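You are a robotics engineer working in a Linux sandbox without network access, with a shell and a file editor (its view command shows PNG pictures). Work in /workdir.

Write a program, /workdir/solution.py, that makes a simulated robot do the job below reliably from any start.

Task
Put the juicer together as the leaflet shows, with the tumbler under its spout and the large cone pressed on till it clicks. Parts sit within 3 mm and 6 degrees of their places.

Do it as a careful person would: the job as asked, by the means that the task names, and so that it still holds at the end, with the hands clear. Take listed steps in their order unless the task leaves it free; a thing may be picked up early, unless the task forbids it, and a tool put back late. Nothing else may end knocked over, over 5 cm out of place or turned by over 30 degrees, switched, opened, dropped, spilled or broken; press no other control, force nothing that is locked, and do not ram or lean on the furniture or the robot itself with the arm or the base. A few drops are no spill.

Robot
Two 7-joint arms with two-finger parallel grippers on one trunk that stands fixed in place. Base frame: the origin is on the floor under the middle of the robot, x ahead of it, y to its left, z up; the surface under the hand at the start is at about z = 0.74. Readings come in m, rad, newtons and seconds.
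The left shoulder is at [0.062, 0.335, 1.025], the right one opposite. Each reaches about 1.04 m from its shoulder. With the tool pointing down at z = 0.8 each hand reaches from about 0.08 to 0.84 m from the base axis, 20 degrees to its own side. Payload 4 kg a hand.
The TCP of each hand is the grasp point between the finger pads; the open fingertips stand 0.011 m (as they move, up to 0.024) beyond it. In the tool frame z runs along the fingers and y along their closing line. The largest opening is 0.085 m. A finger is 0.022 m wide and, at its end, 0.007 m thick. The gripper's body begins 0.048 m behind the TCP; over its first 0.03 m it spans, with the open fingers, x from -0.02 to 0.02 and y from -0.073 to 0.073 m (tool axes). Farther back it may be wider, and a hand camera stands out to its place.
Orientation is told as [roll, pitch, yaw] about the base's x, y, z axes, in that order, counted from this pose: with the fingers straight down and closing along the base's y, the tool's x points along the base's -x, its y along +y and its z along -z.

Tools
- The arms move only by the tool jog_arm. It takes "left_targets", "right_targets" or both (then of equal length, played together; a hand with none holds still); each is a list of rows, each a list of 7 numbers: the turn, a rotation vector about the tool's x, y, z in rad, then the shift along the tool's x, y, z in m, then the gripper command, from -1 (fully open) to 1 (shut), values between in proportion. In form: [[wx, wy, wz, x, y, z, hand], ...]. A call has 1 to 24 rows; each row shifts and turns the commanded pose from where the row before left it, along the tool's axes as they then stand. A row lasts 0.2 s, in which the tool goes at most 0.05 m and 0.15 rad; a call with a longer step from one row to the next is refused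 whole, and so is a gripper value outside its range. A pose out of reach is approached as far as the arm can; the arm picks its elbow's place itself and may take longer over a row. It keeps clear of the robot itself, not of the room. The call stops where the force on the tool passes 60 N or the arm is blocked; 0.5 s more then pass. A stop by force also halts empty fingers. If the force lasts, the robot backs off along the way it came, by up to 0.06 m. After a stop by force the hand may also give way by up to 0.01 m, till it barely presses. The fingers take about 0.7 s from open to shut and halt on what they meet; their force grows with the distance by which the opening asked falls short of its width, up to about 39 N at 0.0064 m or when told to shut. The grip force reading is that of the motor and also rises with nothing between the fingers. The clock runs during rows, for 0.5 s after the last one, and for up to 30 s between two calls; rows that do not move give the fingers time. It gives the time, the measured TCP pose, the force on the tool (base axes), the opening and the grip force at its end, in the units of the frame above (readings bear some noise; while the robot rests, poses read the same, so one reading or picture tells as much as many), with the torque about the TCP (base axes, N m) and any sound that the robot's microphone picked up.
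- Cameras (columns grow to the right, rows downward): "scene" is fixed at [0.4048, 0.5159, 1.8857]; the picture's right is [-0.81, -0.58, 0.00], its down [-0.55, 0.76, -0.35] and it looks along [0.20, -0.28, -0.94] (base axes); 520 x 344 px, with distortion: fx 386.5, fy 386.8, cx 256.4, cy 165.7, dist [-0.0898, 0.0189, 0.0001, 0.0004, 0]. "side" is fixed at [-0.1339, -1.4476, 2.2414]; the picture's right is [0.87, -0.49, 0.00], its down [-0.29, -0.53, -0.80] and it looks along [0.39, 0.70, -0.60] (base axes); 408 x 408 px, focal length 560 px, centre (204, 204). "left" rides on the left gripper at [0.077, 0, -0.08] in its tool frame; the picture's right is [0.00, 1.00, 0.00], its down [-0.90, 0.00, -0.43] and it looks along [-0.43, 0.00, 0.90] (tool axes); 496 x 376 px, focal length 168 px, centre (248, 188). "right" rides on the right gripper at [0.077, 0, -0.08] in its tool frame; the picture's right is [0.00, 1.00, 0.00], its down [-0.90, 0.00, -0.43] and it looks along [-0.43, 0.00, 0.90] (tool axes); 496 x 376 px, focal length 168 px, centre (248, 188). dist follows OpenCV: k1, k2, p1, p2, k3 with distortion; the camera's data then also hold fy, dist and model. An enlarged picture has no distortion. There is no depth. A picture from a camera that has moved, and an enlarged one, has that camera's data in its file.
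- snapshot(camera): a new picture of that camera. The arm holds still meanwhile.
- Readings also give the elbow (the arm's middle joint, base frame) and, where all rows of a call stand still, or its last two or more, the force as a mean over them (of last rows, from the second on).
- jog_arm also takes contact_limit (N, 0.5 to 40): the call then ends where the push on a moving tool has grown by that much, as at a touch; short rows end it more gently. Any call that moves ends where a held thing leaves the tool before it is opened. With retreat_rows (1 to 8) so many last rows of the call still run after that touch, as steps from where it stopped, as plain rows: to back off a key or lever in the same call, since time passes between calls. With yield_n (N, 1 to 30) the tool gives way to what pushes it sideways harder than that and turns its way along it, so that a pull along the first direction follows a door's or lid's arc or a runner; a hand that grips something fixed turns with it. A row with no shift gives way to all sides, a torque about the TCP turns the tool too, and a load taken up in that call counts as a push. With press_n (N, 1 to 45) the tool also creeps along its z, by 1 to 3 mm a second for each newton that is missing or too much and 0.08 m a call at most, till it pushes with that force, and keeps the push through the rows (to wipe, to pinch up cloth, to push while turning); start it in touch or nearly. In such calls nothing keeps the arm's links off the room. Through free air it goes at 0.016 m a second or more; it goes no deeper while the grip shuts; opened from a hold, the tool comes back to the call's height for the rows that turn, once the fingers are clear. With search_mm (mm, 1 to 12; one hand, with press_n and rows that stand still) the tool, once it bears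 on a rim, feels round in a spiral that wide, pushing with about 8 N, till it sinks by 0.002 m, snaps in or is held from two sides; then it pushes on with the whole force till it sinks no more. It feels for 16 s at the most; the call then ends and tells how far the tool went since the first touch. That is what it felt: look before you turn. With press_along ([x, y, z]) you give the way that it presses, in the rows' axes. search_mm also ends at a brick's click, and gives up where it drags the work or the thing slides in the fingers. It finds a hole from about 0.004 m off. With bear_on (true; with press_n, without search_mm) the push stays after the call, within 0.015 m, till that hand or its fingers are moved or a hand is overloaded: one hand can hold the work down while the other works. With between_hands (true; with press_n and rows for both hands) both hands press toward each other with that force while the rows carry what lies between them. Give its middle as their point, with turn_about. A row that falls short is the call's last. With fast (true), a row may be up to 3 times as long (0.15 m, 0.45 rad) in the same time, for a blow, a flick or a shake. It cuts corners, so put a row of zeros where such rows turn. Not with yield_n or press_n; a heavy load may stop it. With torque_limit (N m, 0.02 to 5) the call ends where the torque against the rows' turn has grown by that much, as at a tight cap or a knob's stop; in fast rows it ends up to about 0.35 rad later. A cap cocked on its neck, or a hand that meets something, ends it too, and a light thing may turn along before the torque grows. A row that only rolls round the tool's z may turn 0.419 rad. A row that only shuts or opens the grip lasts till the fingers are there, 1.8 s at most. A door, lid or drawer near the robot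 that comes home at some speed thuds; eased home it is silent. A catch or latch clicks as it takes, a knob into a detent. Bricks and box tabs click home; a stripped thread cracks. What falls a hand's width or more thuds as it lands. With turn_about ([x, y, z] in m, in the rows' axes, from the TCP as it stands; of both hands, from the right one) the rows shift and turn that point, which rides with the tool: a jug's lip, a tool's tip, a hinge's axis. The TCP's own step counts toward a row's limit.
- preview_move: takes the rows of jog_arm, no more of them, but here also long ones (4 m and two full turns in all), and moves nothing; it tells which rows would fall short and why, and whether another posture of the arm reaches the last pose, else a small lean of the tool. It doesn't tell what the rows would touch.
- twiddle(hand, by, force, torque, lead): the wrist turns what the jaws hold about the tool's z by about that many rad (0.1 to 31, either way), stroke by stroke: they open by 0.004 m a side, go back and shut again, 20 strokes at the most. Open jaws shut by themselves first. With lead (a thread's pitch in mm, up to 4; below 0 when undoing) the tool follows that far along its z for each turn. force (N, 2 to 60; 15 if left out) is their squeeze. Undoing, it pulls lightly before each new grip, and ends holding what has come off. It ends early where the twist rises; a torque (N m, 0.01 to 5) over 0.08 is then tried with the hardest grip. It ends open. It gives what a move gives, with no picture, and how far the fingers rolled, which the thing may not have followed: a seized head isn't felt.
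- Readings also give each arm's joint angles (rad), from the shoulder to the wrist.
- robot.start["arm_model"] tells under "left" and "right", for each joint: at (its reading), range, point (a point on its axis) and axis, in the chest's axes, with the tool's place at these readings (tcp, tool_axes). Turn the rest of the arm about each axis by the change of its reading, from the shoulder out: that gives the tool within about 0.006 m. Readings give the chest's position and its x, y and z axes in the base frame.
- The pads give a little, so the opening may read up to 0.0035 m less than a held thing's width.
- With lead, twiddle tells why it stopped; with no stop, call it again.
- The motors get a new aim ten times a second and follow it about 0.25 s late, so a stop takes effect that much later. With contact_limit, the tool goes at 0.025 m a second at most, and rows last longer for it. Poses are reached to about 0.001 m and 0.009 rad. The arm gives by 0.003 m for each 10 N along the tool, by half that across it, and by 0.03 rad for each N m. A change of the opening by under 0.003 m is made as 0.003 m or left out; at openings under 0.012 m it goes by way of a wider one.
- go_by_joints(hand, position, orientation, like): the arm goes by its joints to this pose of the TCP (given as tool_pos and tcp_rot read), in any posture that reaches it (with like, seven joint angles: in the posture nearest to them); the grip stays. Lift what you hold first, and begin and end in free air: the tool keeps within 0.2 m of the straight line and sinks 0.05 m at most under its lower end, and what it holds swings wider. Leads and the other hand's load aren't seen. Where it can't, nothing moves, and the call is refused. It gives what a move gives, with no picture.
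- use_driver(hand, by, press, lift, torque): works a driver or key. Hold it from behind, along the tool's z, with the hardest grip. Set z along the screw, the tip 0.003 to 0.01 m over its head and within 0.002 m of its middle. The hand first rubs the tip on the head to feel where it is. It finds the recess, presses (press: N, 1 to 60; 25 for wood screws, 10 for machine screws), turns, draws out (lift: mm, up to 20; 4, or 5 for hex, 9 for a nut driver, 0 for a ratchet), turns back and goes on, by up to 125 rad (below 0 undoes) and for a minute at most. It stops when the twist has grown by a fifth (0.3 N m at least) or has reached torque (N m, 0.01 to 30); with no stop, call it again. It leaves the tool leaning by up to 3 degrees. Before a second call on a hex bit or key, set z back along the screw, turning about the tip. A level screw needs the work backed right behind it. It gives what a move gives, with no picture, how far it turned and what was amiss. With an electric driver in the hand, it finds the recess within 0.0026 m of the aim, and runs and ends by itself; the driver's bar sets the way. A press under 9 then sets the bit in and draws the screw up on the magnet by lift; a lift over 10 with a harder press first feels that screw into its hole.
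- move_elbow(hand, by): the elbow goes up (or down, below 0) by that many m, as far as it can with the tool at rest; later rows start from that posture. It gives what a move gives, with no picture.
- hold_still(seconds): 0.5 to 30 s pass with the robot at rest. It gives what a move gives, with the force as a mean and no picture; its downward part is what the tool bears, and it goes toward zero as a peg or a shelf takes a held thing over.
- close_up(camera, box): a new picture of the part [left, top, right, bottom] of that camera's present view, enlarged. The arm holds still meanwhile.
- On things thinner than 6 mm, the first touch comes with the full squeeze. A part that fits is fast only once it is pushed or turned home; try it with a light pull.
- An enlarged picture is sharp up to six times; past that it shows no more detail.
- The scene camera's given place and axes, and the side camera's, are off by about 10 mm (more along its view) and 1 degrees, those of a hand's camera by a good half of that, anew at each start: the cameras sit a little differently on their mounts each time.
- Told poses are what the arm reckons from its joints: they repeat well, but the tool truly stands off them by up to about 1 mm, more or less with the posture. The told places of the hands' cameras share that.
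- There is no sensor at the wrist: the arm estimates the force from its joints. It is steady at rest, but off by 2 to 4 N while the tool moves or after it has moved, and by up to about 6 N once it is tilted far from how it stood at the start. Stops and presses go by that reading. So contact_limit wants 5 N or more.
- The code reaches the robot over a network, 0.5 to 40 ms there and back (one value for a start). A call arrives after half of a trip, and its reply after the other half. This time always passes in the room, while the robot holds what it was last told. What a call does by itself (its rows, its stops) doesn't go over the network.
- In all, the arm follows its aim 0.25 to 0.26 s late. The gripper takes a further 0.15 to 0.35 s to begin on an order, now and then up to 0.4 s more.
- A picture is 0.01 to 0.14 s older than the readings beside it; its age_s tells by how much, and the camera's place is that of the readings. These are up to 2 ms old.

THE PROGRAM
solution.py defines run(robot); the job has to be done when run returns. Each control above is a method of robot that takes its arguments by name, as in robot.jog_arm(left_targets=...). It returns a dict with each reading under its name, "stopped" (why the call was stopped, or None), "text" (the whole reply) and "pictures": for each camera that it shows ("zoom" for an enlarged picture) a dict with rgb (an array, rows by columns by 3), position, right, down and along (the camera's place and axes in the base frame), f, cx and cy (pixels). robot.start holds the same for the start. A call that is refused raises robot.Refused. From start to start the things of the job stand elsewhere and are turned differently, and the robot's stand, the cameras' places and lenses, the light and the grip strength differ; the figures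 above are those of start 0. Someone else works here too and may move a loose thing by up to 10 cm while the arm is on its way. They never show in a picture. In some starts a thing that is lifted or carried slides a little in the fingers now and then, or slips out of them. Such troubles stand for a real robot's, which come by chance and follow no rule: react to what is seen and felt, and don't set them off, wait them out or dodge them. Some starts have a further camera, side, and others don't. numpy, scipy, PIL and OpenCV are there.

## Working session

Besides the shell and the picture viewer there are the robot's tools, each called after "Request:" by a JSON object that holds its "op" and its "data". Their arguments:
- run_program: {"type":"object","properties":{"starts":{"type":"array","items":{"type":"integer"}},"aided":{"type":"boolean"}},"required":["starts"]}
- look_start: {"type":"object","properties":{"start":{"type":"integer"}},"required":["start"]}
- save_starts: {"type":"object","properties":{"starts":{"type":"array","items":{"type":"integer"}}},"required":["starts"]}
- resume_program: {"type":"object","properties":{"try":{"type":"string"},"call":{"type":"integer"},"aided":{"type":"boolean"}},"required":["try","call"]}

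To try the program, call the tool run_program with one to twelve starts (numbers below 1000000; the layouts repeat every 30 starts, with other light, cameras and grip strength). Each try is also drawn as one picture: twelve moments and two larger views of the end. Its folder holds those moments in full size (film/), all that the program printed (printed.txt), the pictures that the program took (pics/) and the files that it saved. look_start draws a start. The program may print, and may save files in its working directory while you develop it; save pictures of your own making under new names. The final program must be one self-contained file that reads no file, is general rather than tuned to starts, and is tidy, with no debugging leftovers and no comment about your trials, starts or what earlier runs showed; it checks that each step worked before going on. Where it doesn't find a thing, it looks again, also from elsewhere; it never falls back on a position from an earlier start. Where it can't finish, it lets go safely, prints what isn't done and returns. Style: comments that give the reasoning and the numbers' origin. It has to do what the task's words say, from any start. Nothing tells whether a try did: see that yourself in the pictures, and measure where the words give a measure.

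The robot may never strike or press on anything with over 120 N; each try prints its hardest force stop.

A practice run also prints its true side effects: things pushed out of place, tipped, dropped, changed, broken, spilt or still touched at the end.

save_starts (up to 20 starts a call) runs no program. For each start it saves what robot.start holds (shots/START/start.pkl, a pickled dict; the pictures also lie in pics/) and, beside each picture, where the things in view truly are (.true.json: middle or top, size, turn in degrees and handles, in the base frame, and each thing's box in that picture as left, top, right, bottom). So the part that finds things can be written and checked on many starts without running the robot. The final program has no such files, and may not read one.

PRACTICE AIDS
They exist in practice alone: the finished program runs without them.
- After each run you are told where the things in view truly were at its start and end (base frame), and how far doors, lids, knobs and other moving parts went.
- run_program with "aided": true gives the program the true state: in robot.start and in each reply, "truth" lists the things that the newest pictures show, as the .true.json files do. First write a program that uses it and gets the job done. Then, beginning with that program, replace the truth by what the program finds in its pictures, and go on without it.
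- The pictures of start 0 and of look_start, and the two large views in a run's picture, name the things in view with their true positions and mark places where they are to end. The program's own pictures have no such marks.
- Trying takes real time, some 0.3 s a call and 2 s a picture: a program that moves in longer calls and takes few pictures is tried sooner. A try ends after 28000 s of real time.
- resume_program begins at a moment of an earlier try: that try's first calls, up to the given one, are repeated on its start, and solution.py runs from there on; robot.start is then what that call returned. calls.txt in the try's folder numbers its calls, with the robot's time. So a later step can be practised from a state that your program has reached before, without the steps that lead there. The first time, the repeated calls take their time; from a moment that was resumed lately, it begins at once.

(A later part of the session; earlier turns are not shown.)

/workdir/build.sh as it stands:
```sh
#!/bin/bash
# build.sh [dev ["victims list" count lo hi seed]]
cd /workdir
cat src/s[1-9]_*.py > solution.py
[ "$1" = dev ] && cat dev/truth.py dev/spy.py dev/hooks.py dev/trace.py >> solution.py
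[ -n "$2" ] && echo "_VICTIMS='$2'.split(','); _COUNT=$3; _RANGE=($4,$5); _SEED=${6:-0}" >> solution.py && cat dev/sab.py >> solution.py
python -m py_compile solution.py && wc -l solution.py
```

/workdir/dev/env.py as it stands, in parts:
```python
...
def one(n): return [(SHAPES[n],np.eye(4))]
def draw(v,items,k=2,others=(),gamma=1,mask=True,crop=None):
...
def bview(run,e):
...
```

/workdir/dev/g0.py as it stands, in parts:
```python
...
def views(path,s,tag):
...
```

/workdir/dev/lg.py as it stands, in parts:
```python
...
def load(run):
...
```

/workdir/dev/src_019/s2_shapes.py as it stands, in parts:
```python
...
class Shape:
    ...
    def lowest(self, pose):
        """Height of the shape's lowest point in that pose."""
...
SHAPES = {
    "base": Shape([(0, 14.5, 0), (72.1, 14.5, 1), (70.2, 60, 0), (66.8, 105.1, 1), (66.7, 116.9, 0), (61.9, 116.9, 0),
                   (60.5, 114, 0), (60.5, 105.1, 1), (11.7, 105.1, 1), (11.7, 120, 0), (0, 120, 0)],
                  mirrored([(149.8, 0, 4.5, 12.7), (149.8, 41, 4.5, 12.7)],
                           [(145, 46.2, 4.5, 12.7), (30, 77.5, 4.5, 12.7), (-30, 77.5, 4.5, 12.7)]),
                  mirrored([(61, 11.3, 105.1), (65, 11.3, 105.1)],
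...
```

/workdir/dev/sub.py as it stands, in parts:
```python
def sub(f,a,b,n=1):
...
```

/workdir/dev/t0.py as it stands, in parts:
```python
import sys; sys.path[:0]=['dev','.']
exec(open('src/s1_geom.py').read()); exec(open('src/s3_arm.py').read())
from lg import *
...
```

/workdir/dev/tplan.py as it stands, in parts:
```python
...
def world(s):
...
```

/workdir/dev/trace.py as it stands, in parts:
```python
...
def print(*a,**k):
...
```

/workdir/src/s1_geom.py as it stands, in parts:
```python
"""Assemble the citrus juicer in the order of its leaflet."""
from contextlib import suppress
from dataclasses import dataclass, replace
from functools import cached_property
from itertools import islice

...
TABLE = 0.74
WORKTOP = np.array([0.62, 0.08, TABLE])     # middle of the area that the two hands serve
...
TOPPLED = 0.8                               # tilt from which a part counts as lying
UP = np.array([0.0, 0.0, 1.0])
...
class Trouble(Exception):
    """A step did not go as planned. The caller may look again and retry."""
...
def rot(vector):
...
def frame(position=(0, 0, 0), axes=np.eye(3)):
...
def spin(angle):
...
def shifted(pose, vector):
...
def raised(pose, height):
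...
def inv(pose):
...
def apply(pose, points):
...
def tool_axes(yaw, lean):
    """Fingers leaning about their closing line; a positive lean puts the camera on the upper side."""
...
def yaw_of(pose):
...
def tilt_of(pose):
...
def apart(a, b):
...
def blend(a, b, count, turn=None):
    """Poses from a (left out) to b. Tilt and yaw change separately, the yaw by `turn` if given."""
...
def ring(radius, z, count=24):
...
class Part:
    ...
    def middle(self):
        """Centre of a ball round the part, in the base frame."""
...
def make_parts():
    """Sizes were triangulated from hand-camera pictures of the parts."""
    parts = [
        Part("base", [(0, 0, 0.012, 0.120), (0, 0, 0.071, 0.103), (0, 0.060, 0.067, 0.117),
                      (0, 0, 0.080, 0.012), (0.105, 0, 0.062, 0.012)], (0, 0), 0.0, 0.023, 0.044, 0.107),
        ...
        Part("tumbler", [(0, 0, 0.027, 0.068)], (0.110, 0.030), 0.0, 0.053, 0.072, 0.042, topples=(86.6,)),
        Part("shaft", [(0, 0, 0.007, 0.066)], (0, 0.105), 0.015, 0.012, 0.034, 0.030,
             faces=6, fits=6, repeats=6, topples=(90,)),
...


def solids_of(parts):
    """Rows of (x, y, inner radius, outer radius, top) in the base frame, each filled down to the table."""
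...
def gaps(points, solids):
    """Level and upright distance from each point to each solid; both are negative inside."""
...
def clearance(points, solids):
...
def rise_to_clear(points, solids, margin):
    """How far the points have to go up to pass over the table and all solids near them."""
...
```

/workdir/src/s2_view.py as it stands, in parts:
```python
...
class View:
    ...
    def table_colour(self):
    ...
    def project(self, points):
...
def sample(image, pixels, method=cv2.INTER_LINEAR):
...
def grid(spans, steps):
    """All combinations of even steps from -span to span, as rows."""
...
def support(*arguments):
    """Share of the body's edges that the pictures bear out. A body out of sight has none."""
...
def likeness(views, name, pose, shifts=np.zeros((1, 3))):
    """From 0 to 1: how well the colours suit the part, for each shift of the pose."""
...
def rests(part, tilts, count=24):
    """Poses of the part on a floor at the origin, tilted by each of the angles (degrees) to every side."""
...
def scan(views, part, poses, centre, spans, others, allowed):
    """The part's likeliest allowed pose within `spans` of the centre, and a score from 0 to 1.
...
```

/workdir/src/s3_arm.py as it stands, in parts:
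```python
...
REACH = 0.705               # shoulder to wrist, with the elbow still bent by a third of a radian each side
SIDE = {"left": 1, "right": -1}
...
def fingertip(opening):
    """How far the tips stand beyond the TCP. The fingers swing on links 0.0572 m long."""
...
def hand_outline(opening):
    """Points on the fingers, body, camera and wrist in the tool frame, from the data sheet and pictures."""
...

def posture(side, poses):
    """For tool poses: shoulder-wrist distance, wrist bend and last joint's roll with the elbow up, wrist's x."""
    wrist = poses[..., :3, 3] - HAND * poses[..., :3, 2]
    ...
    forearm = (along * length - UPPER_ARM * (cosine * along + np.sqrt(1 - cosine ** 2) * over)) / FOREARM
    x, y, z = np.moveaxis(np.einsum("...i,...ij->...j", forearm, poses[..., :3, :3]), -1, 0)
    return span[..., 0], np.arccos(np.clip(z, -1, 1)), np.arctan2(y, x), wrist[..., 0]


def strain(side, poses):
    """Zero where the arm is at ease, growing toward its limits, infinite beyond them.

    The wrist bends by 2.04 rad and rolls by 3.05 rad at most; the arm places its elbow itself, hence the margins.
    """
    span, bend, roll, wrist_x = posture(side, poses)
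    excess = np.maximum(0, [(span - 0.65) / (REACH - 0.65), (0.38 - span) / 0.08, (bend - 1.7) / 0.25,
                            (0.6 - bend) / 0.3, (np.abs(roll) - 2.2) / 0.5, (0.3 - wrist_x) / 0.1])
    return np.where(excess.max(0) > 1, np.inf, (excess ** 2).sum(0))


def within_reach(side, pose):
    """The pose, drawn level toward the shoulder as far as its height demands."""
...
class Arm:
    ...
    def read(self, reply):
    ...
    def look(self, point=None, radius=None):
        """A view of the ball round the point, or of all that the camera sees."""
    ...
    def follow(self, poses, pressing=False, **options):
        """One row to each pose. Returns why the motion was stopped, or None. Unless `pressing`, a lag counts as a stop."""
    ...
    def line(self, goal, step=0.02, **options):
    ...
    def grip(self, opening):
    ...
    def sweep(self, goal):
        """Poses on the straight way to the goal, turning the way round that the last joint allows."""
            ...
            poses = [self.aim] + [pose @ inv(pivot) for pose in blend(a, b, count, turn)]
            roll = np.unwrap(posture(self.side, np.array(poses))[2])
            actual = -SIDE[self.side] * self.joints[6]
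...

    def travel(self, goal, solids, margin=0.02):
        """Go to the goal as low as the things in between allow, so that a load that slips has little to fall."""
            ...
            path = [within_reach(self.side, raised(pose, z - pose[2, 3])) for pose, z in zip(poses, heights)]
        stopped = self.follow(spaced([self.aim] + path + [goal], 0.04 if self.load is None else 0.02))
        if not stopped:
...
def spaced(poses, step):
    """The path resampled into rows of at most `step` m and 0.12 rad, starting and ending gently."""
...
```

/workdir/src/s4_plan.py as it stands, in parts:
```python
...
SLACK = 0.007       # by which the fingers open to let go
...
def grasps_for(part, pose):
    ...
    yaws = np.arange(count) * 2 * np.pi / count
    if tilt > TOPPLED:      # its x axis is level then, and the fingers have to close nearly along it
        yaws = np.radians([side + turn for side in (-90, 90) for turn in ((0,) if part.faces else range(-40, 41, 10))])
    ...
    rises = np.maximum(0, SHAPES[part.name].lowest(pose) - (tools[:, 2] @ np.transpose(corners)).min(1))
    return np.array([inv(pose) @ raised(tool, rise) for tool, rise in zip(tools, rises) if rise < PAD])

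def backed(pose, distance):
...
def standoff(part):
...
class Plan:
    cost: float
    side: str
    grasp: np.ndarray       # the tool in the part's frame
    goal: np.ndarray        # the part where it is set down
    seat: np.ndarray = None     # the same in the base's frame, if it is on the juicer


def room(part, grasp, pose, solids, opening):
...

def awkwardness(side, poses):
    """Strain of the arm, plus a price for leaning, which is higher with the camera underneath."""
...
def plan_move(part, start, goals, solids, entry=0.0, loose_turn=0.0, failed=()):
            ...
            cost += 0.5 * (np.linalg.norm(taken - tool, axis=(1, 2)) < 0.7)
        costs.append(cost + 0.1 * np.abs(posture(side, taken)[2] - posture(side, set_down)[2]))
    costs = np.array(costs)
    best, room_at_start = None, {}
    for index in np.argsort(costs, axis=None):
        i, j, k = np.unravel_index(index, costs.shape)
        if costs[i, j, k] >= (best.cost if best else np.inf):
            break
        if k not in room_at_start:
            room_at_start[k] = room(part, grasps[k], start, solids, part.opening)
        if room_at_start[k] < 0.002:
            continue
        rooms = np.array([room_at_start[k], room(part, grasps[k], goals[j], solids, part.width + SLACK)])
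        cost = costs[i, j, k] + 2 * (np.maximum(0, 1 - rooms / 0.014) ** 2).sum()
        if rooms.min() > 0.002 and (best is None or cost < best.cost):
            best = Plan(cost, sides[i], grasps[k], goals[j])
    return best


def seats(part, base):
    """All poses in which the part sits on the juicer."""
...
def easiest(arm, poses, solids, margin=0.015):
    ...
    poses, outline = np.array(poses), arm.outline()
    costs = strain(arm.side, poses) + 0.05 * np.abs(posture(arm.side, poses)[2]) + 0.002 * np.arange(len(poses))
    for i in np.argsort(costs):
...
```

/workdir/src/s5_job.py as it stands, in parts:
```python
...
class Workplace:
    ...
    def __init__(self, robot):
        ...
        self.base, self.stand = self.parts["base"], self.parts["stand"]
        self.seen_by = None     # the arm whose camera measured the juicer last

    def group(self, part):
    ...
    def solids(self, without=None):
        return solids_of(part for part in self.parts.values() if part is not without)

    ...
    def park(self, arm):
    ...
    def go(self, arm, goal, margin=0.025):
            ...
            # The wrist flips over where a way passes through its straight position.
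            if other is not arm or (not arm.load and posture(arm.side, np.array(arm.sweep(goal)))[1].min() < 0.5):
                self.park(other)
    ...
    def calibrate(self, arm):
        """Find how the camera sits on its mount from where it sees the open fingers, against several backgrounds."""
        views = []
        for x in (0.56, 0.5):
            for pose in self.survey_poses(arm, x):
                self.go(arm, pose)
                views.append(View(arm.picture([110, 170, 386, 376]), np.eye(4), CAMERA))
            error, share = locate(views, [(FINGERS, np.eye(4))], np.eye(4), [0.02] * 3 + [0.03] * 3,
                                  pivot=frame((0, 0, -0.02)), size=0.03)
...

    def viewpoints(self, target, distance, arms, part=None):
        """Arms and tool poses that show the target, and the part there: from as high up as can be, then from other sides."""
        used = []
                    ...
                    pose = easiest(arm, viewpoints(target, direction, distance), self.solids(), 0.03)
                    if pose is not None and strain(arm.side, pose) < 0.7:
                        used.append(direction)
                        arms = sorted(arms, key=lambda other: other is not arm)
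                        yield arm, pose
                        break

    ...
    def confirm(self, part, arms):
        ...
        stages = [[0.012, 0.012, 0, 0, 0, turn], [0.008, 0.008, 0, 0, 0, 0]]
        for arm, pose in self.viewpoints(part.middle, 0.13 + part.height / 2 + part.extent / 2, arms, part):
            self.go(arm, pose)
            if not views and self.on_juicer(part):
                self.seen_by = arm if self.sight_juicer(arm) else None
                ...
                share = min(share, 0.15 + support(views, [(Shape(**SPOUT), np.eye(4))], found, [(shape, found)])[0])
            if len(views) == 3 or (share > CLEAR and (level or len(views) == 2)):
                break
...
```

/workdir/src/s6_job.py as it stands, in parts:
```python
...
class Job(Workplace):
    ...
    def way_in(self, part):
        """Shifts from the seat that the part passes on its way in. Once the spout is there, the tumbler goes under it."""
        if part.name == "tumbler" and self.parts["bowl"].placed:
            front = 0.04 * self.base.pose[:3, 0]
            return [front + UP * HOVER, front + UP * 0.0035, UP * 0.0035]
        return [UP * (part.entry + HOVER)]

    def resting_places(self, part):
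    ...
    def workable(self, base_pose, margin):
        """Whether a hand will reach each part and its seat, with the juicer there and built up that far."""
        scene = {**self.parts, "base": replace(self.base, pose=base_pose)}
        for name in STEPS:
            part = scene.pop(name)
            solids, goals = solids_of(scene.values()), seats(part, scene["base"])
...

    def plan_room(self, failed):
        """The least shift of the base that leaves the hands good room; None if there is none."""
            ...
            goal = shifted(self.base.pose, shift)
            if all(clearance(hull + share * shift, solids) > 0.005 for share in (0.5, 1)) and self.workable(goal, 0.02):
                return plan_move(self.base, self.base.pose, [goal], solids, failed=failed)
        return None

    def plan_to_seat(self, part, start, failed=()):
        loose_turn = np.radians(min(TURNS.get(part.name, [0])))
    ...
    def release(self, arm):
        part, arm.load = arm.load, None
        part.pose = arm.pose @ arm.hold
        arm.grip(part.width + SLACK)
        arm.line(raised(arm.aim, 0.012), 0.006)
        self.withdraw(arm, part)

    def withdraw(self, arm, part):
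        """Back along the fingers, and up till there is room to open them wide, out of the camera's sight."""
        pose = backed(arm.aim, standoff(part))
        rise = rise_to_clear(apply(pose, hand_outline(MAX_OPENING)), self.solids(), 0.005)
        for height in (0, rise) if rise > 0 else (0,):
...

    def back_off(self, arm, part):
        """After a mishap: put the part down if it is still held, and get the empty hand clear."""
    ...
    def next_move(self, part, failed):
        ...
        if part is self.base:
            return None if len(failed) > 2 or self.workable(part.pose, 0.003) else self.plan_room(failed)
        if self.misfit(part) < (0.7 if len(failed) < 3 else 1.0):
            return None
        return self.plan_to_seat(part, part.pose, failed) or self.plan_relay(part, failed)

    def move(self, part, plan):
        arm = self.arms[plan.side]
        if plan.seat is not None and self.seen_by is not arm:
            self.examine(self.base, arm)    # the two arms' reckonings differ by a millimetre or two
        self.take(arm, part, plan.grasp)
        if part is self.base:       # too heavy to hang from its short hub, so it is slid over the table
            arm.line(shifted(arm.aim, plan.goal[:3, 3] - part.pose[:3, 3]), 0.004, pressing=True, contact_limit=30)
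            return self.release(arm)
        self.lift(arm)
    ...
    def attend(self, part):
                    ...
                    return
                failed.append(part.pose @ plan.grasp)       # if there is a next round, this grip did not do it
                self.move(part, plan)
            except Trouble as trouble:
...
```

```bash
cd /workdir && cat dev/sub.py && cat > /tmp/e1.py <<'EOF'
exec(open('dev/sub.py').read())
f='src/s3_arm.py'
sub(f,'''    """For tool poses: shoulder-wrist distance, wrist bend and last joint's roll with the elbow up, wrist's x."""''',
'''    """For tool poses, with the elbow up: the wrist's distance from the shoulder and its x; its twist, bend and roll."""''')
sub(f,'''    x, y, z = np.moveaxis(np.einsum("...i,...ij->...j", forearm, poses[..., :3, :3]), -1, 0)
    return span[..., 0], np.arccos(np.clip(z, -1, 1)), np.arctan2(y, x), wrist[..., 0]
''','''    across = np.cross(over, along)
    twist = np.arctan2(*((poses[..., :3, 2] * axis).sum(-1) for axis in (across, np.cross(across, forearm))))
    x, y, z = np.moveaxis(np.einsum("...i,...ij->...j", forearm, poses[..., :3, :3]), -1, 0)
    return Posture(span[..., 0], wrist[..., 0], twist, np.arccos(np.clip(z, -1, 1)), np.arctan2(y, x))
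''')
sub(f,'''def strain(side, poses):
    """Zero where the arm is at ease, growing toward its limits, infinite beyond them.

    The wrist bends by 2.04 rad and rolls by 3.05 rad at most; the arm places its elbow itself, hence the margins.
    """
    span, bend, roll, wrist_x = posture(side, poses)
    excess = np.maximum(0, [(span - 0.65) / (REACH - 0.65), (0.38 - span) / 0.08, (bend - 1.7) / 0.25,
                            (0.6 - bend) / 0.3, (np.abs(roll) - 2.2) / 0.5, (0.3 - wrist_x) / 0.1])
    return np.where(excess.max(0) > 1, np.inf, (excess ** 2).sum(0))
''','''def excesses(side, poses):
    """For each limit of the arm, its reach first: zero where it is at ease, one at the limit.

    The wrist bends by 2.04 rad and rolls by 3.05 rad at most; the arm places its elbow itself, hence the margins.
    With the wrist nearly straight or twisted to the side, the arm is apt to swing its elbow down to the table.
    """
    span, wrist_x, twist, bend, roll = posture(side, poses)
    return np.maximum(0, [(span - 0.65) / (REACH - 0.65), (0.38 - span) / 0.08, (0.3 - wrist_x) / 0.1,
                          (np.abs(twist) - 0.6) / 0.6, (bend - 1.7) / 0.25, (0.6 - bend) / 0.3, (np.abs(roll) - 2.2) / 0.5])


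def strain(side, poses):
    excess = excesses(side, poses)
    return np.where(excess.max(0) > 1, np.inf, (excess ** 2).sum(0))
''')
sub(f,'''def posture(side''','''Posture = namedtuple("Posture", "span wrist_x twist bend roll")


def posture(side''')
sub(f,"posture(self.side, np.array(poses))[2]","posture(self.side, np.array(poses)).roll")
sub('src/s1_geom.py','from contextlib','from collections import namedtuple\nfrom contextlib')
f='src/s4_plan.py'
sub(f,"posture(side, taken)[2] - posture(side, set_down)[2]","posture(side, taken).roll - posture(side, set_down).roll")
sub(f,"posture(arm.side, poses)[2]","posture(arm.side, poses).roll")
sub('src/s5_job.py',"np.array(arm.sweep(goal)))[1].min()","np.array(arm.sweep(goal))).bend.min()")
EOF
python /tmp/e1.py && ./build.sh && cat > dev/tsweep.py <<'EOF'
# worst excess along the loaded sweeps of the planned moves
exec(open('dev/tplan.py').read().split("if __name__")[0])
rng=np.random.default_rng(0); names='span near x twist bend+ bend- roll'.split()
for s in range(20):
    J=world(s); o=[]
    pl=J.next_move(J.base,[])
    if pl: J.base.pose=pl.goal
    for n in STEPS:
        p=J.parts[n]
        if sys.argv[1]=='fall':
            if not p.topples: p.pose=seats(p,J.base)[0]; p.placed=True; continue
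            while True:
                c=p.pose[:3,3]+rng.uniform(0,1)*(J.base.pose[:3,3]-p.pose[:3,3])+rng.normal(0,.03,3); c[2]=TABLE
                if gaps(c[None],J.solids(p)*[1,1,0,1,1])[0].min()>p.extent: break
            R=rests(p,p.topples); p.pose=shifted(R[rng.integers(len(R))],c)
        for k in range(5):
            pl=J.plan_to_seat(p,p.pose); done=pl is not None
            try: pl=pl or J.plan_relay(p,[])
            except Trouble: o.append(f'{n[:4]}:NONE({gaps(p.middle[None],J.solids(p))[0].min()*1e3:.0f},{np.degrees(tilt_of(p.pose)):.0f})'); break
            a=J.arms[pl.side]; a.aim=p.pose@pl.grasp; a.load=p; a.hold=inv(pl.grasp); a.joints=[0]*6+[-SIDE[pl.side]*posture(pl.side,a.aim).roll]
            E=excesses(pl.side,np.array(a.sweep(raised(pl.goal,.03)@pl.grasp))); a.load=None
            for i in range(1,7):
                if E[i].max()>.6: o.append(f'{n[:4]}:{names[i]} {E[i,0]:.1f}/{E[i].max():.1f}/{E[i,-1]:.1f}')
            p.pose=pl.goal
            if done: break
        p.pose=seats(p,J.base)[0]; p.placed=True
    if o: print(s,' '.join(o),flush=True)
EOF
time python dev/tsweep.py up; time python dev/tsweep.py fall
```

```text
def sub(f,a,b,n=1):
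    f='/workdir/'+f
    s=open(f).read(); assert a in s,(f,a); open(f,'w').write(s.replace(a,b,n))
1477 solution.py
0 stra:bend- 0.2/1.0/0.0
12 bloc:x 0.0/0.8/0.8 bloc:bend- 0.1/0.8/0.0
0 tumb:near 0.0/0.7/0.0 tumb:twist 0.4/1.0/0.5 tumb:bend- 0.0/1.7/0.0 shaf:twist 0.5/0.8/0.8 shaf:bend- 0.0/0.7/0.0 smal:twist 0.3/0.9/0.9 larg:twist 0.0/0.8/0.8
1 bloc:NONE(75,180) tumb:twist 0.6/0.6/0.6 shaf:roll 0.0/0.9/0.9 smal:twist 0.2/0.8/0.8 larg:twist 0.8/0.8/0.5
2 bloc:NONE(64,180) tumb:bend- 0.0/1.0/0.0 shaf:twist 0.9/0.9/0.0 smal:roll 0.0/0.9/0.9 larg:twist 0.8/1.0/1.0
3 bloc:NONE(63,180) shaf:roll 0.0/0.6/0.6 smal:twist 0.7/0.7/0.0 smal:roll 0.9/0.9/0.0 larg:twist 0.9/0.9/0.9 larg:bend- 0.0/1.0/0.0 larg:roll 0.0/0.9/0.1
4 bloc:roll 0.0/0.8/0.8 tumb:twist 0.0/0.6/0.6 shaf:twist 0.5/0.6/0.6 smal:roll 0.0/0.8/0.8 larg:roll 0.8/0.8/0.0
5 bloc:NONE(60,180) shaf:twist 0.3/0.8/0.8 shaf:bend- 0.9/0.9/0.0 shaf:roll 0.0/1.1/0.1
6 bloc:twist 0.3/0.7/0.7 shaf:NONE(34,90) smal:roll 0.0/0.8/0.8 larg:twist 0.9/0.9/0.9 larg:bend- 0.0/0.8/0.0
7 bloc:NONE(56,180) shaf:twist 0.0/0.7/0.7 shaf:roll 0.0/0.9/0.9 smal:twist 0.5/0.8/0.8
8 bloc:roll 0.0/0.7/0.7 tumb:roll 0.6/0.7/0.0 smal:roll 0.9/0.9/0.0 larg:twist 0.4/0.9/0.9
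9 bloc:twist 0.7/0.9/0.9 tumb:NONE(42,87) shaf:twist 0.7/0.7/0.7 shaf:bend- 0.0/1.1/0.0 smal:roll 0.0/0.7/0.7 larg:twist 0.5/0.7/0.7
10 bloc:twist 0.5/0.8/0.8 tumb:bend- 0.0/1.1/0.0 tumb:roll 0.3/0.9/0.0 shaf:twist 0.1/0.7/0.7 smal:roll 0.0/0.9/0.9
11 bloc:NONE(81,180) shaf:twist 0.8/0.8/0.4 shaf:bend- 0.6/1.1/0.0 shaf:roll 0.0/1.3/0.7 smal:roll 0.0/0.7/0.7 larg:twist 0.8/0.8/0.7
12 bloc:twist 0.8/0.8/0.2 smal:roll 0.0/0.9/0.9 larg:twist 0.4/0.9/0.9
13 bloc:twist 0.0/0.9/0.9 shaf:twist 0.4/0.7/0.7 larg:roll 0.0/0.6/0.6
14 bloc:twist 0.8/0.8/0.0 bloc:roll 0.0/0.9/0.9 shaf:NONE(44,90) smal:twist 0.6/0.6/0.5 larg:twist 0.2/0.7/0.7
15 tumb:twist 0.2/0.8/0.8 shaf:twist 0.3/0.6/0.6 smal:roll 0.0/0.8/0.8 larg:twist 0.7/0.7/0.5
16 bloc:NONE(148,180) shaf:twist 0.8/0.9/0.7 shaf:bend- 0.0/1.1/0.0 smal:roll 0.0/0.9/0.9 larg:twist 0.3/0.7/0.7
17 bloc:twist 0.6/0.6/0.4 bloc:roll 0.0/0.7/0.5 tumb:roll 0.6/0.6/0.0 shaf:twist 0.8/0.8/0.1 shaf:bend- 0.0/0.9/0.0 smal:roll 0.0/0.7/0.7
18 bloc:NONE(71,180) tumb:twist 0.3/0.9/0.9 shaf:twist 0.0/0.7/0.7 larg:twist 0.4/0.7/0.7
19 bloc:NONE(56,180) larg:twist 0.0/0.8/0.8
real	1m1.545s
user	1m0.557s
sys	0m0.326s

real	2m33.100s
user	2m29.668s
sys	0m1.261s
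```

```bash
cd /workdir && cat > /tmp/e2.py <<'EOF'
exec(open('dev/sub.py').read())
f='src/s3_arm.py'
s=open(f).read()
a=s.index('    def travel(self'); b=s.index('        stopped = self.follow(spaced(')
s=s[:a]+'''    def over(self, poses, solids, margin):
        """The poses at heights that clear the solids. A load stays as low as it can, to have little to fall if it slips."""
        outline, places = self.outline(), np.array([pose[:3, 3] for pose in poses])
        distance = np.linalg.norm(places[:, None, :2] - places[None, :, :2], axis=2)
        heights = places[:, 2] if self.load is None else np.full(len(poses), min(places[[0, -1], 2]))
        path = poses
        for _ in range(3):
            needed = np.array([pose[2, 3] + rise_to_clear(apply(pose, outline), solids, margin) for pose in path])
            needed[[0, -1]] = np.maximum(needed[[0, -1]], places[[0, -1], 2])
            heights = np.maximum(heights, (needed[None, :] - 2 * distance).max(1))     # climb two in one at most
            path = [within_reach(self.side, raised(pose, z - pose[2, 3])) for pose, z in zip(poses, heights)]
        return np.array(path)

    def route(self, goal, solids, margin):
        """The way to the goal. It bows out over the worktop where that eases the wrist or keeps a load lower."""
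        straight = self.sweep(goal)
        shares, least, best = np.sin(np.linspace(0, np.pi, len(straight))), np.inf, None
        for bow in (np.zeros(3), *ring(0.05, 0, 8), *ring(0.11, 0, 8)):
            astray = bow.any() and (np.abs(straight[len(straight) // 2][:2, 3] + bow[:2] - WORKTOP[:2]) > INNER).any()
            if np.linalg.norm(bow) < least and not astray:
                path = self.over([shifted(pose, share * bow) for pose, share in zip(straight, shares)], solids, margin)
                climb = path[:, 2, 3].mean() - path[:, 2, 3].min() if self.load else 0.0
                cost = np.linalg.norm(bow) + 8 * climb + excesses(self.side, path)[1:].max() ** 4
                if cost < least:
                    least, best = cost, list(path)
        return best

    def travel(self, goal, solids, margin=0.02):
        path = self.route(goal, solids, margin)
'''+s[b:]
open(f,'w').write(s)
sub('src/s1_geom.py','SKIM = ','INNER = (0.2, 0.4)                          # half the size of its part that is clear of edges, leaflet and crockery\nSKIM = ')
f='src/s5_job.py'
sub(f,"(not arm.load and posture(arm.side, np.array(arm.sweep(goal))).bend.min() < 0.5)","(not arm.load and excesses(arm.side, np.array(arm.sweep(goal)))[1:].max() > 0.5)")
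sub(f,'''        """Arms and tool poses that show the target, and the part there: from as high up as can be, then from other sides."""''',
'''        """Take a camera to places that show the target, and the part there, yielding its arm: from above first."""''')
sub(f,'''                    if pose is not None and strain(arm.side, pose) < 0.7:
                        used.append(direction)
                        arms = sorted(arms, key=lambda other: other is not arm)
                        yield arm, pose
                        break''','''                    if pose is not None and strain(arm.side, pose) < 0.4:
                        used.append(direction)
                        arms = sorted(arms, key=lambda other: other is not arm)
                        try:
                            self.go(arm, pose)
                            yield arm
                        except Trouble:
                            self.park(arm)
                        break''')
sub(f,'''        for arm, pose in self.viewpoints(part.middle, 0.13 + part.height / 2 + part.extent / 2, arms, part):
            self.go(arm, pose)
''','''        for arm in self.tour(part.middle, 0.13 + part.height / 2 + part.extent / 2, arms, part):
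''')
sub(f,'''        views = []
        for arm, pose in islice(self.viewpoints(centre, 0.15 + radius, arms), 3):
            self.go(arm, pose)
            views.append(arm.look(centre, radius))
        return views
''','''        return [arm.look(centre, radius) for arm in islice(self.tour(centre, 0.15 + radius, arms), 3)]
''')
sub(f,"def viewpoints(self,","def tour(self,")
sub(f,"(share > CLEAR and (level","(share > CLEAR - 0.1 * (part is self.base) and (level")
f='src/s6_job.py'
sub(f,'''        """Shifts from the seat that the part passes on its way in. Once the spout is there, the tumbler goes under it."""
        if part.name == "tumbler" and self.parts["bowl"].placed:
            front = 0.04 * self.base.pose[:3, 0]
            return [front + UP * HOVER, front + UP * 0.0035, UP * 0.0035]
        return [UP * (part.entry + HOVER)]
''','''        """Shifts from the seat that the part passes on its way in. Those on the base's nose come low from the front."""
        over, front = UP * (part.entry + HOVER), 0.04 * self.base.pose[:3, 0]
        if part.name == "tumbler" and self.parts["bowl"].placed:       # the spout leaves it 7 mm of headroom
            return [front + over, front + UP * 0.0035, UP * 0.0035]
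        return [front / 2 + over, over] if part.seat[0] else [over]
''')
sub(f,"self.workable(part.pose, 0.003)","self.workable(part.pose, 0.01)")
sub(f,"self.workable(goal, 0.02)","self.workable(goal, 0.025)")
EOF
python /tmp/e2.py && ./build.sh && python - <<'EOF'
s=open('/workdir/dev/tsweep.py').read()
s=s.replace("E=excesses(pl.side,np.array(a.sweep(raised(pl.goal,.03)@pl.grasp))); a.load=None","a.aim=raised(a.aim,.008); a.opening=a.gap=p.width; t=time.time(); P=np.array(a.route(shifted(pl.goal,J.way_in(p)[0] if done else UP*.015)@pl.grasp,J.solids(p),HOVER)); E=excesses(pl.side,P); a.load=None; T.append(time.time()-t); z=(P@a.hold)[:,2,3].max()-TABLE\n            if n in('block','tumbler') and z>.05 and done: o.append(f'{n[:4]}:z{z*1e3:.0f}')").replace("names=","T=[]; names=").replace("if pl: J.base.pose","if pl: o.append(f'early {((pl.goal-J.base.pose)[:2,3]*1e3).round()}'); J.base.pose").replace("if E[i].max()>.6","if E[i].max()>max(.6,E[i,[0,-1]].max()+.1)")+"print(np.percentile(T,[50,90,100]))\n"
open('/workdir/dev/tsweep.py','w').write(s)
EOF
python dev/tsweep.py up & python dev/tsweep.py fall > /tmp/fall.txt; wait; cat /tmp/fall.txt
```

```text
1494 solution.py
0 tumb:z58 stra:bend- 0.2/0.8/0.0
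7 early [-30. -30.]
9 tumb:z135
12 bloc:z63 tumb:z132
13 bloc:z63
14 stra:bend- 0.0/0.7/0.0
16 bloc:z83
[0.16289318 0.2430649  0.33159685]
0 tumb:z155 shaf:bend- 0.0/0.6/0.0
1 bloc:NONE(75,180)
2 bloc:NONE(64,180) tumb:z69 tumb:bend- 0.0/0.6/0.0
3 bloc:NONE(63,180) tumb:z53 shaf:twist 0.4/0.7/0.5 larg:bend- 0.0/0.8/0.0 larg:roll 0.0/0.7/0.2
4 tumb:z56
5 bloc:NONE(60,180) shaf:roll 0.0/0.8/0.1
6 shaf:NONE(34,90) larg:bend- 0.0/0.7/0.0
7 early [-30. -30.] bloc:NONE(57,180) tumb:z53
8 tumb:z81
9 tumb:NONE(42,87) shaf:bend- 0.0/0.7/0.0
10 tumb:z133 tumb:bend- 0.0/0.6/0.0 tumb:roll 0.3/0.6/0.0
11 bloc:NONE(81,180) tumb:z54 shaf:bend- 0.6/0.8/0.0 shaf:roll 0.0/0.8/0.7
12 bloc:z73 tumb:z118
13 tumb:z53
14 tumb:z84 shaf:NONE(44,90)
15 tumb:z60
16 bloc:NONE(148,180) tumb:z127 shaf:bend- 0.0/0.7/0.0
17 tumb:z53
18 bloc:NONE(71,180) tumb:z139
19 bloc:NONE(56,180) tumb:z55
[0.15698385 0.28147421 0.38226104]
```

```bash
cd /workdir && cat > /tmp/e3.py <<'EOF'
exec(open('dev/sub.py').read())
sub('src/s3_arm.py',"*ring(0.11, 0, 8)):","*ring(0.11, 0, 8), *ring(0.18, 0, 12)):")
f='src/s4_plan.py'
sub(f,'''if it is on the juicer
''','''if it is on the juicer
    shove: bool = False         # the shut fingers push it there
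''')
sub(f,'''PAD = ''','''SHOVE = 0.07        # by which a part is pushed out of a tight spot
PAD = ''')
sub(f,'''def seats(part''','''def plan_shove(part, solids, failed):
    """The best way to push the part into the open, or None. Shut fingers need less room, and may lean any way."""
    hull, outline, floor = apply(part.pose, part.hull()), hand_outline(0), SHAPES[part.name].lowest(part.pose)
    plans, own = [], solids_of([part])
    # A lying part goes straight only when pushed along or across its axis.
    for heading in yaw_of(part.pose) + np.radians(np.arange(0, 360, 90 if tilt_of(part.pose) > TOPPLED else 30)):
        way = rot(UP * heading)[:, 0]
        spaces = [clearance(hull + share * SHOVE * way, solids) for share in (0, 0.3, 0.6, 1)]
        if min(spaces) < min(spaces[0], 0.004) or floor > TABLE + 0.02:
            continue
        behind = part.middle + (((hull - part.middle) @ way).min() - 0.02) * way
        worth = 20 * min(spaces[-1], 0.08) - 5 * np.linalg.norm(part.middle + SHOVE * way - WORKTOP)
        for lean, quarter in product((np.zeros(3), *ring(0.3, 0, 8), *ring(0.6, 0, 12)), range(4)):
            tool = backed(frame(behind, rot(lean) @ tool_axes(heading + quarter * np.pi / 2, 0)), fingertip(0))
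            tool = raised(tool, floor + 0.002 - apply(tool, outline)[:, 2].min())
            path = np.array([raised(tool, 0.04)] + [shifted(tool, share * SHOVE * way) for share in (0, 0.4, 0.8, 1.2)])
            space = min(clearance(np.concatenate([apply(pose, outline) for pose in path]), solids),
                        clearance(apply(tool, outline[outline[:, 2] < -0.02]), own) + 0.004)
            cost = lean @ lean + tightness(space) - worth + 0.5 * sum(np.linalg.norm(tool - other) < 0.7 for other in failed)
            plans += [Plan(cost + strain(side, path).max(), side, inv(part.pose) @ tool, shifted(part.pose, SHOVE * way),
                           shove=True) for side in SIDE]
    return min((plan for plan in plans if np.isfinite(plan.cost)), key=lambda plan: plan.cost, default=None)


def seats(part''')
sub(f,'''def awkwardness(''','''def tightness(space):
    """Price of a clearance. Two millimetres are needed for the errors of sight and reach."""
    return 2 * max(0, 1 - space / 0.014) ** 2 if space > 0.002 else np.inf


def awkwardness(''')
sub(f,'''        if k not in room_at_start:
            room_at_start[k] = room(part, grasps[k], start, solids, part.opening)
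        if room_at_start[k] < 0.002:
            continue
        rooms = np.array([room_at_start[k], room(part, grasps[k], goals[j], solids, part.width + SLACK)])
        cost = costs[i, j, k] + 2 * (np.maximum(0, 1 - rooms / 0.014) ** 2).sum()
        if rooms.min() > 0.002 and (best is None or cost < best.cost):
            best = Plan(cost, sides[i], grasps[k], goals[j])
''','''        if k not in at_start:
            at_start[k] = tightness(room(part, grasps[k], start, solids, part.opening))
        if np.isfinite(at_start[k]):
            cost = costs[i, j, k] + at_start[k] + tightness(room(part, grasps[k], goals[j], solids, part.width + SLACK))
            if cost < least:
                least, best = cost, Plan(cost, sides[i], grasps[k], goals[j])
''')
sub(f,"best, room_at_start = None, {}","least, best, at_start = np.inf, None, {}")
sub(f,">= (best.cost if best else np.inf):",">= least:")
sub(f,"    if tilt > TOPPLED:      # its x","    if TOPPLED < tilt < np.pi - TOPPLED:    # its x")
sub(f,"if rise < PAD])","if rise < PAD + 0.002])")
f='src/s1_geom.py'
sub(f,"(0, 0, 0.071, 0.103)","(0, 0, 0.071, 0.100)")
sub(f,"0.015, 0.012, 0.034, 0.030","0.015, 0.012, 0.026, 0.030")
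f='src/s6_job.py'
sub(f,'''                    return plan
        raise Trouble("there is no room to take it")
''','''                    return plan
        return None
''')
sub(f,'''        return self.plan_to_seat(part, part.pose, failed) or self.plan_relay(part, failed)
''','''        plan = (self.plan_to_seat(part, part.pose, failed) or self.plan_relay(part, failed)
                or plan_shove(part, self.solids(part), failed))
        if plan is None:
            raise Trouble("there is no room to take it")
        return plan
''')
sub(f,'''        self.take(arm, part, plan.grasp)
''','''        if plan.shove:
            return self.shove(arm, part, plan)
        self.take(arm, part, plan.grasp)
''')
sub(f,'''    def back_off(''','''    def shove(self, arm, part, plan):
        start = part.pose @ plan.grasp
        arm.grip(0.0)
        self.go(arm, raised(start, 0.04), 0.012)
        if not arm.line(start, 0.004, contact_limit=10) or apart(arm.pose, start) < 0.003:
            arm.line(plan.goal @ plan.grasp, 0.004, contact_limit=10)
            part.pose, part.lost = arm.pose @ inv(plan.grasp), True     # it may have rolled or turned aside
        arm.line(blend(arm.aim, start, 6)[0], 0.006)
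        self.withdraw(arm, 0.0)

    def back_off(''')
sub(f,'''    def withdraw(self, arm, part):
        """Back along''','''    def withdraw(self, arm, distance):
        """Back along''')
sub(f,"pose = backed(arm.aim, standoff(part))\n        rise","pose = backed(arm.aim, distance)\n        rise")
sub(f,"self.withdraw(arm, part)","self.withdraw(arm, standoff(part))",2)
sub(f,"arm.line(blend(arm.aim, start, 6)[0], 0.006)","arm.line(shifted(arm.pose, (start - arm.pose)[:3, 3] / 6), 0.006)")
sub('src/s1_geom.py',"import islice","import islice, product")
EOF
python /tmp/e3.py && ./build.sh && cat > dev/tshove.py <<'EOF'
# parts fallen close to the juicer: is there a plan?
exec(open('dev/tplan.py').read().split("if __name__")[0])
rng=np.random.default_rng(int(sys.argv[1])); from collections import Counter; C=Counter()
for s in range(int(sys.argv[1]),20,2):
    J=world(s); o=[]
    pl=J.next_move(J.base,[])
    if pl: J.base.pose=pl.goal
    for n in STEPS:
        p=J.parts[n]; R=rests(p,[0]*1+list(p.topples[:1])*2)
        while True:
            c=apply(J.base.pose,[rng.uniform(-.2,.28),rng.uniform(-.2,.2),0]); p.pose=shifted(R[rng.integers(len(R))],c); H=apply(p.pose,p.hull())
            d=clearance(H,solids_of([J.base]))
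            if .001<d<.025 and clearance(H,J.solids(p)*[1,1,0,1,1])>0.001: break
        txt=f'{n[:4]}({np.degrees(np.arctan2(*apply(inv(J.base.pose),c)[1::-1])):.0f},{d*1e3:.0f},{np.degrees(tilt_of(p.pose)):.0f}):'; F=[]; t=time.time()
        for k in range(6):
            try: pl=J.next_move(p,F)
            except Trouble: txt+='NONE'; break
            F.append(p.pose@pl.grasp); txt+='S' if pl.shove else 'r' if pl.seat is None else '.'; p.pose=pl.goal
            if pl.seat is not None: break
        C[txt.split(':')[1]]+=1
        if not txt.endswith('.') or txt.count('S')>1: o.append(txt+f'[{time.time()-t:.0f}s]')
        p.pose=seats(p,J.base)[0]; p.placed=True
    if o: print(s,' '.join(o),flush=True)
print(C)
EOF
python dev/tshove.py 0 > /tmp/a.txt & python dev/tshove.py 1; wait; cat /tmp/a.txt
```

```text
1539 solution.py
5 shaf(114,24,90):SSNONE[1s]
7 smal(157,2,0):NONE[4s]
9 shaf(-106,2,90):NONE[0s]
11 bloc(141,14,90):NONE[1s] shaf(-133,15,90):NONE[1s] smal(159,5,104):NONE[4s]
13 bloc(-173,24,90):NONE[1s] shaf(-143,23,90):NONE[1s]
15 shaf(-172,9,90):NONE[0s]
17 smal(-159,1,104):NONE[3s]
19 bloc(-174,1,0):NONE[1s] shaf(-147,7,90):NONE[0s]
Counter({'.': 48, 'r.': 12, 'NONE': 11, 'rr.': 7, 'Sr.': 1, 'SSNONE': 1})
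2 larg(-160,7,104):NONE[3s]
4 bloc(166,6,90):NONE[1s]
6 bloc(49,14,90):NONE[1s] tumb(139,12,0):NONE[3s] smal(146,6,0):NONE[3s]
10 tumb(-133,4,87):NONE[4s]
14 bloc(-158,16,90):SNONE[1s] shaf(-135,25,90):NONE[1s] larg(63,8,104):NONE[4s]
18 shaf(90,17,90):SSr.[2s] smal(176,11,104):NONE[4s]
Counter({'.': 46, 'r.': 14, 'rr.': 9, 'NONE': 9, 'SNONE': 1, 'SSr.': 1})
```

```bash
cd /workdir && cat > /tmp/e4.py <<'EOF'
exec(open('dev/sub.py').read())
f='src/s4_plan.py'
s=open(f).read(); a=s.index('def plan_shove'); b=s.index('def seats(')
s=s[:a]+'''def plan_shove(part, shift, solids, failed):
    """The easiest way to push the part by that shift, or None. Shut fingers need little room and may lean any way."""
    way, heading = shift / np.linalg.norm(shift), np.arctan2(shift[1], shift[0])
    centre, outline, own = apply(part.pose, UP * part.height / 2), hand_outline(0), solids_of([part])
    behind = centre + (((apply(part.pose, part.hull()) - centre) @ way).min() - 0.02) * way
    plans = []
    for lean, quarter in product((np.zeros(3), *ring(0.3, 0, 8), *ring(0.6, 0, 12)), range(4)):
        tool = backed(frame(behind, rot(lean) @ tool_axes(heading + quarter * np.pi / 2, 0)), fingertip(0))
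        tool = raised(tool, TABLE + 0.002 - apply(tool, outline)[:, 2].min())
        path = np.array([raised(tool, 0.04)] + [shifted(tool, share * (shift + 0.01 * way)) for share in np.linspace(0, 1, 4)])
        space = min(clearance(np.concatenate([apply(pose, outline) for pose in path]), solids),
                    clearance(apply(tool, outline[outline[:, 2] < -0.02]) + 0.01 * way, own))
        cost = lean @ lean + tightness(space) + 0.5 * sum(np.linalg.norm(tool - other) < 0.7 for other in failed)
        plans += [Plan(cost + strain(side, path).max(), side, part, inv(part.pose) @ tool,
                       shifted(part.pose, shift + 0.01 * way), shove=True) for side in SIDE]
    return min((plan for plan in plans if np.isfinite(plan.cost)), key=lambda plan: plan.cost, default=None)


'''+s[b:]
open(f,'w').write(s)
sub(f,"    side: str\n","    side: str\n    part: Part\n")
sub(f,"Plan(cost, sides[i], grasps[k]","Plan(cost, sides[i], part, grasps[k]")
sub(f,'''SHOVE = 0.07        # by which a part is pushed out of a tight spot
''','')
f='src/s6_job.py'
s=open(f).read(); a=s.index('    def plan_room'); b=s.index('    def plan_to_seat')
s=s[:a]+'''    def slides(self, part, shifts):
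        """Those of the shifts that take the part no closer than 5 mm to anything, or no closer than it is."""
        solids, hull = self.solids(part), apply(part.pose, part.hull())
        least = min(clearance(hull, solids), 0.005)
        return [shift for shift in shifts if all(clearance(hull + share * shift, solids) > least for share in (0.3, 0.6, 1))]

    def plan_room(self, failed):
        """The least shift of the juicer that leaves the hands good room; None if there is none."""
        solids = self.solids(self.base)
        for shift in self.slides(self.base, sorted(grid([0.12, 0.12, 0], 0.02), key=np.linalg.norm)[1:]):
            goal = shifted(self.base.pose, shift)
            if self.parts["shaft"].placed:
                plan = plan_shove(self.base, shift, solids, failed)
            else:
                plan = plan_move(self.base, self.base.pose, [goal], solids, failed=failed)
            if plan and self.workable(goal, 0.025):
                return plan
        return None

    def plan_nudge(self, part, failed):
        """A push that gets the part to where it can be gripped. A lying one goes straight only along or across its axis."""
        shifts = apply(spin(yaw_of(part.pose)), ring(0.07, 0, 4 if tilt_of(part.pose) > TOPPLED else 12))
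        solids, choices = self.solids(part), [(np.inf, None)]
        for shift in self.slides(part, shifts):
            plan = plan_shove(part, shift, solids, failed)
            then = plan and plan_move(part, plan.goal, [plan.goal], solids)
            choices += [(plan.cost + then.cost, plan)] if then else []
        return min(choices, key=lambda choice: choice[0])[1]

'''+s[b:]
open(f,'w').write(s)
sub(f,"        for name in STEPS:\n            part = scene.pop(name)","        for name in (name for name in STEPS if not self.parts[name].placed):\n            part = scene.pop(name)")
sub(f,'''        scene = {**self.parts, "base": replace(self.base, pose=base_pose)}
''','''        scene = dict(self.parts)
        for part in self.group(self.base):
            scene[part.name] = replace(part, pose=base_pose @ inv(self.base.pose) @ part.pose)
''')
sub(f,"or plan_shove(part, self.solids(part), failed))","or self.plan_nudge(part, failed) or self.plan_room(failed))")
sub(f,"def move(self, part, plan):\n        arm = self.arms[plan.side]","def move(self, plan):\n        arm, part = self.arms[plan.side], plan.part")
sub(f,"failed.append(part.pose @ plan.grasp)       #","failed.append(plan.part.pose @ plan.grasp)      #")
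sub(f,"self.move(part, plan)","self.move(plan)")
sub(f,'''            arm.line(plan.goal @ plan.grasp, 0.004, contact_limit=10)
            part.pose, part.lost = arm.pose @ inv(plan.grasp), True     # it may have rolled or turned aside
''','''            arm.line(plan.goal @ plan.grasp, 0.004, pressing=True, contact_limit=30 if part is self.base else 10)
            self.update(part, shifted(part.pose, (arm.pose - start)[:3, 3] * [1, 1, 0]))
            part.lost, self.seen_by = True, None        # it may have rolled or turned aside
''')
sub('src/s5_job.py',"if part is not without)","if part not in self.group(without))")
sub(f,"        part.pose = arm.pose @ arm.hold\n        arm.grip(part.width","        self.update(part, arm.pose @ arm.hold)\n        arm.grip(part.width")
sub(f,"            return self.release(arm)","            self.seen_by = None\n            return self.release(arm)")
sub('dev/tshove.py',"F.append(p.pose@pl.grasp); txt+='S' if pl.shove else 'r' if pl.seat is None else '.'; p.pose=pl.goal","F.append(pl.part.pose@pl.grasp); txt+=('B' if pl.shove else 'D') if pl.part is J.base else 'S' if pl.shove else 'r' if pl.seat is None else '.'; J.update(pl.part,pl.goal)")
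sub('dev/tshove.py',"txt.count('S')>1","txt.count('S')>1 or time.time()-t>20")
EOF
python /tmp/e4.py && ./build.sh && (python dev/tshove.py 0 > /tmp/a.txt & python dev/tshove.py 1; wait; cat /tmp/a.txt)
```

```text
1557 solution.py
15 shaf(-172,9,90):NONE[2s]
Counter({'.': 48, 'r.': 15, 'rr.': 7, 'Dr.': 5, 'Sr.': 1, 'B.': 1, 'NONE': 1, 'Br.': 1, 'Brr.': 1})
6 bloc(49,14,90):NONE[2s]
Counter({'.': 48, 'r.': 12, 'rr.': 11, 'Dr.': 3, 'Brr.': 2, 'Drr.': 2, 'NONE': 1, 'D.': 1})
```

```bash
cd /workdir && grep -n "sabot\|dropping\|lies\|pick_out\|survey\|look_round\|TROUBLE" runs/019_start16/trace.txt | sed -n 12,40p | cut -c1-150; cat dev/lg.py dev/truth.py
```

```text
14:  29   45.3  pick_out block True 0.53 z0 tilt 0.0/0 err [2.1 0.1 0.0] yaw -89.8
48:  83  157.9      STOP! dropping tumbler at [111.0   0.7  92.9]
49:  86  161.1      STOP! lies TRUE rel [147.0 171.2  -4.0] yaw 147 tilt 87
50:  86  161.1      TROUBLE in seat it slipped out of the fingers
54:  91  167.1      look_round [542.0   7.0 740.0] 0.2
55:  97  176.4      pick_out tumbler False 0.05 z0 tilt 0.1/87 err [ 31.0 172.0 101.9]
56:  97  176.4      look_round [653.3  11.4 869.0] 0.11
57: 105  194.0      pick_out tumbler False 0.00 z0.024 tilt 0.1/87 err [ 31.0 172.0 101.9]
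58: 105  194.0      pick_out tumbler False 0.11 z0.008 tilt 0.1/87 err [ 31.0 172.0 101.9]
59: 105  194.0      survey left
60: 112  235.2      survey right
61: 119  247.2      pick_out tumbler True 0.32 z0 tilt 86.6/87 err [445.1 778.2  -0.0]
64: 125  282.2      survey left
65: 132  295.5      survey right
66: 139  307.4      pick_out tumbler True 0.31 z0 tilt 86.6/87 err [449.8 778.3  -0.0]
69: 145  342.1      TROUBLE in examine the tumbler is not to be found
73: 148  352.1      look_round [542.0   7.0 740.0] 0.2
74: 155  365.4      pick_out tumbler False 0.07 z0 tilt 0.1/87 err [ 31.0 172.0 101.9]
75: 155  365.4      look_round [651.7  10.9 869.0] 0.11
76: 161  379.0      pick_out tumbler False 0.00 z0.024 tilt 0.1/87 err [ 31.0 172.0 101.9]
77: 161  379.0      pick_out tumbler False 0.11 z0.008 tilt 0.1/87 err [ 31.0 172.0 101.9]
78: 161  379.0      survey left
79: 168  419.2      survey right
80: 175  431.1      pick_out tumbler True 0.32 z0 tilt 86.6/87 err [445.7 778.7  -0.0]
83: 181  464.2      survey left
84: 188  478.4      survey right
85: 195  490.4      pick_out tumbler True 0.31 z0 tilt 86.6/87 err [450.5 777.4  -0.0]
88: 203  524.6      TROUBLE in examine the tumbler is not to be found
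92: 206  534.0      look_round [542.0   7.0 740.0] 0.2
import pickle,sys,cv2,numpy as np
sys.path[:0]=['.']
from tools_mont import montage
def load(run):
    L=pickle.load(open(f'runs/{run}/log.pkl','rb')); last=L[0]
    for e in L:
        if 'left_tool_pos' in e: last=e
        e['state']=last
    return L
def img(p): return cv2.imdecode(p['png'],1)
def pic(e):
    p=dict(list(e['pics'].values())[0]); p['rgb']=img(p); return p
if __name__=='__main__':
    run,pat,cols,sc=sys.argv[1:5]
    import re
    E=[e for r in run.split(',') for e in load(r) if e['pics'] and e['call']!='start' and re.search(pat,e['tag'])]
    montage([pic(e)['rgb'] for e in E],'v/a.png',int(cols),float(sc),[f"{e['n']} {e['tag']}" for e in E]); print(len(E))
NAMES={'juicer base':'base','shaft stand':'stand','drip block':'block','amber tumbler':'tumbler','drive shaft':'shaft','juice bowl':'bowl','pulp strainer':'strainer','small cone':'small cone','large cone':'large cone','dust cover':'cover'}
def true_poses(things):
    out={}
    for t in things:
        n=NAMES.get(t['name'])
        if n is None or 'centre' not in t: continue
        y=np.radians(t['yaw']); off={'base':.036,'bowl':.016}.get(n,0)
        yaw=y-np.pi/2
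        out[n]=upright(t['centre'][0]-off*np.cos(yaw),t['centre'][1]-off*np.sin(yaw),t['foot_top_z'][0],yaw)
    return out
```

```bash
cd /workdir && cat > dev/t_c.py <<'EOF'
exec(open('dev/env.py').read())
run='019_start16'; L=load(run)
def greys(run):
    G={}
    for e in L:
        if e['call']=='close_up' and 'calibrate' in e['tag'] and e['kw']['box'][0]<5: G[e['kw']['camera']]=bview(run,e).table_colour()
    return G
G=greys(run)
def V(a,b):
    vs=[bview(run,e) for e in L[a:b+1] if e['call']=='close_up']
    for v in vs: v.grey=G[v.side]
    return vs
P=make_parts()['tumbler']; vs=V(91,97); v2=V(105,119)
B={n:p for n,p in L[119]['belief'].items() if p is not None and n!='tumbler'}; O=[(SHAPES[n],p) for n,p in B.items()]
c=np.array([.511,-.165,TABLE]); ims=[]
for w in (vs,v2):
    pose,sc=scan(w,P,rests(P,P.topples),c,(.04,.04,0),O,lambda p:True); print(apply(pose,UP*.034)*1e3,np.degrees(yaw_of(pose)),sc)
    near=sorted(w,key=lambda v:np.linalg.norm(v.camera[:3,3]-c))[:4]
    for v in near: print(support([v],one('tumbler'),pose,O)*10,likeness([v],'tumbler',pose)*10,sample(v.colours,v.project(apply(pose,ring(.01,.04,6)))[None])[0].mean(0)*10)
    ims+=[draw(v,[(one('tumbler'),pose)],3,O,crop=260,mask=False) for v in near[:3]]
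    print({n:round(apart(p,pose),3) for n,p in B.items() if apart(p,pose)<.15})
montage(ims,'v/a.png',6,1,['']*6)
EOF
python dev/t_c.py
```

```text
[ 553.4 -153.7  765.0] -99.36505108856055 0.12736786365871297
[1.0] [1.5] [-5.9  3.3  6.2 10.0]
[3.0] [4.5] [-18.0   6.9  15.8  10.0]
[2.5] [1.3] [-4.6  4.2  8.3 10.0]
[2.4] [1.8] [-15.5   6.2  10.8  10.0]
{'large cone': np.float64(0.026)}
[ 528.4 -164.5  765.0] 7.44495276882467 0.15015682882559278
[0.0] [0.0] [0.0 0.0 0.0 0.0]
[1.8] [0.5] [ 1.9  2.9  8.4 10.0]
[3.2] [1.7] [ 0.5  3.6  9.5 10.0]
[3.2] [3.9] [-1.0  4.3 10.9 10.0]
{'stand': np.float64(0.137), 'block': np.float64(0.14), 'shaft': np.float64(0.136), 'small cone': np.float64(0.126), 'large cone': np.float64(0.075)}
```

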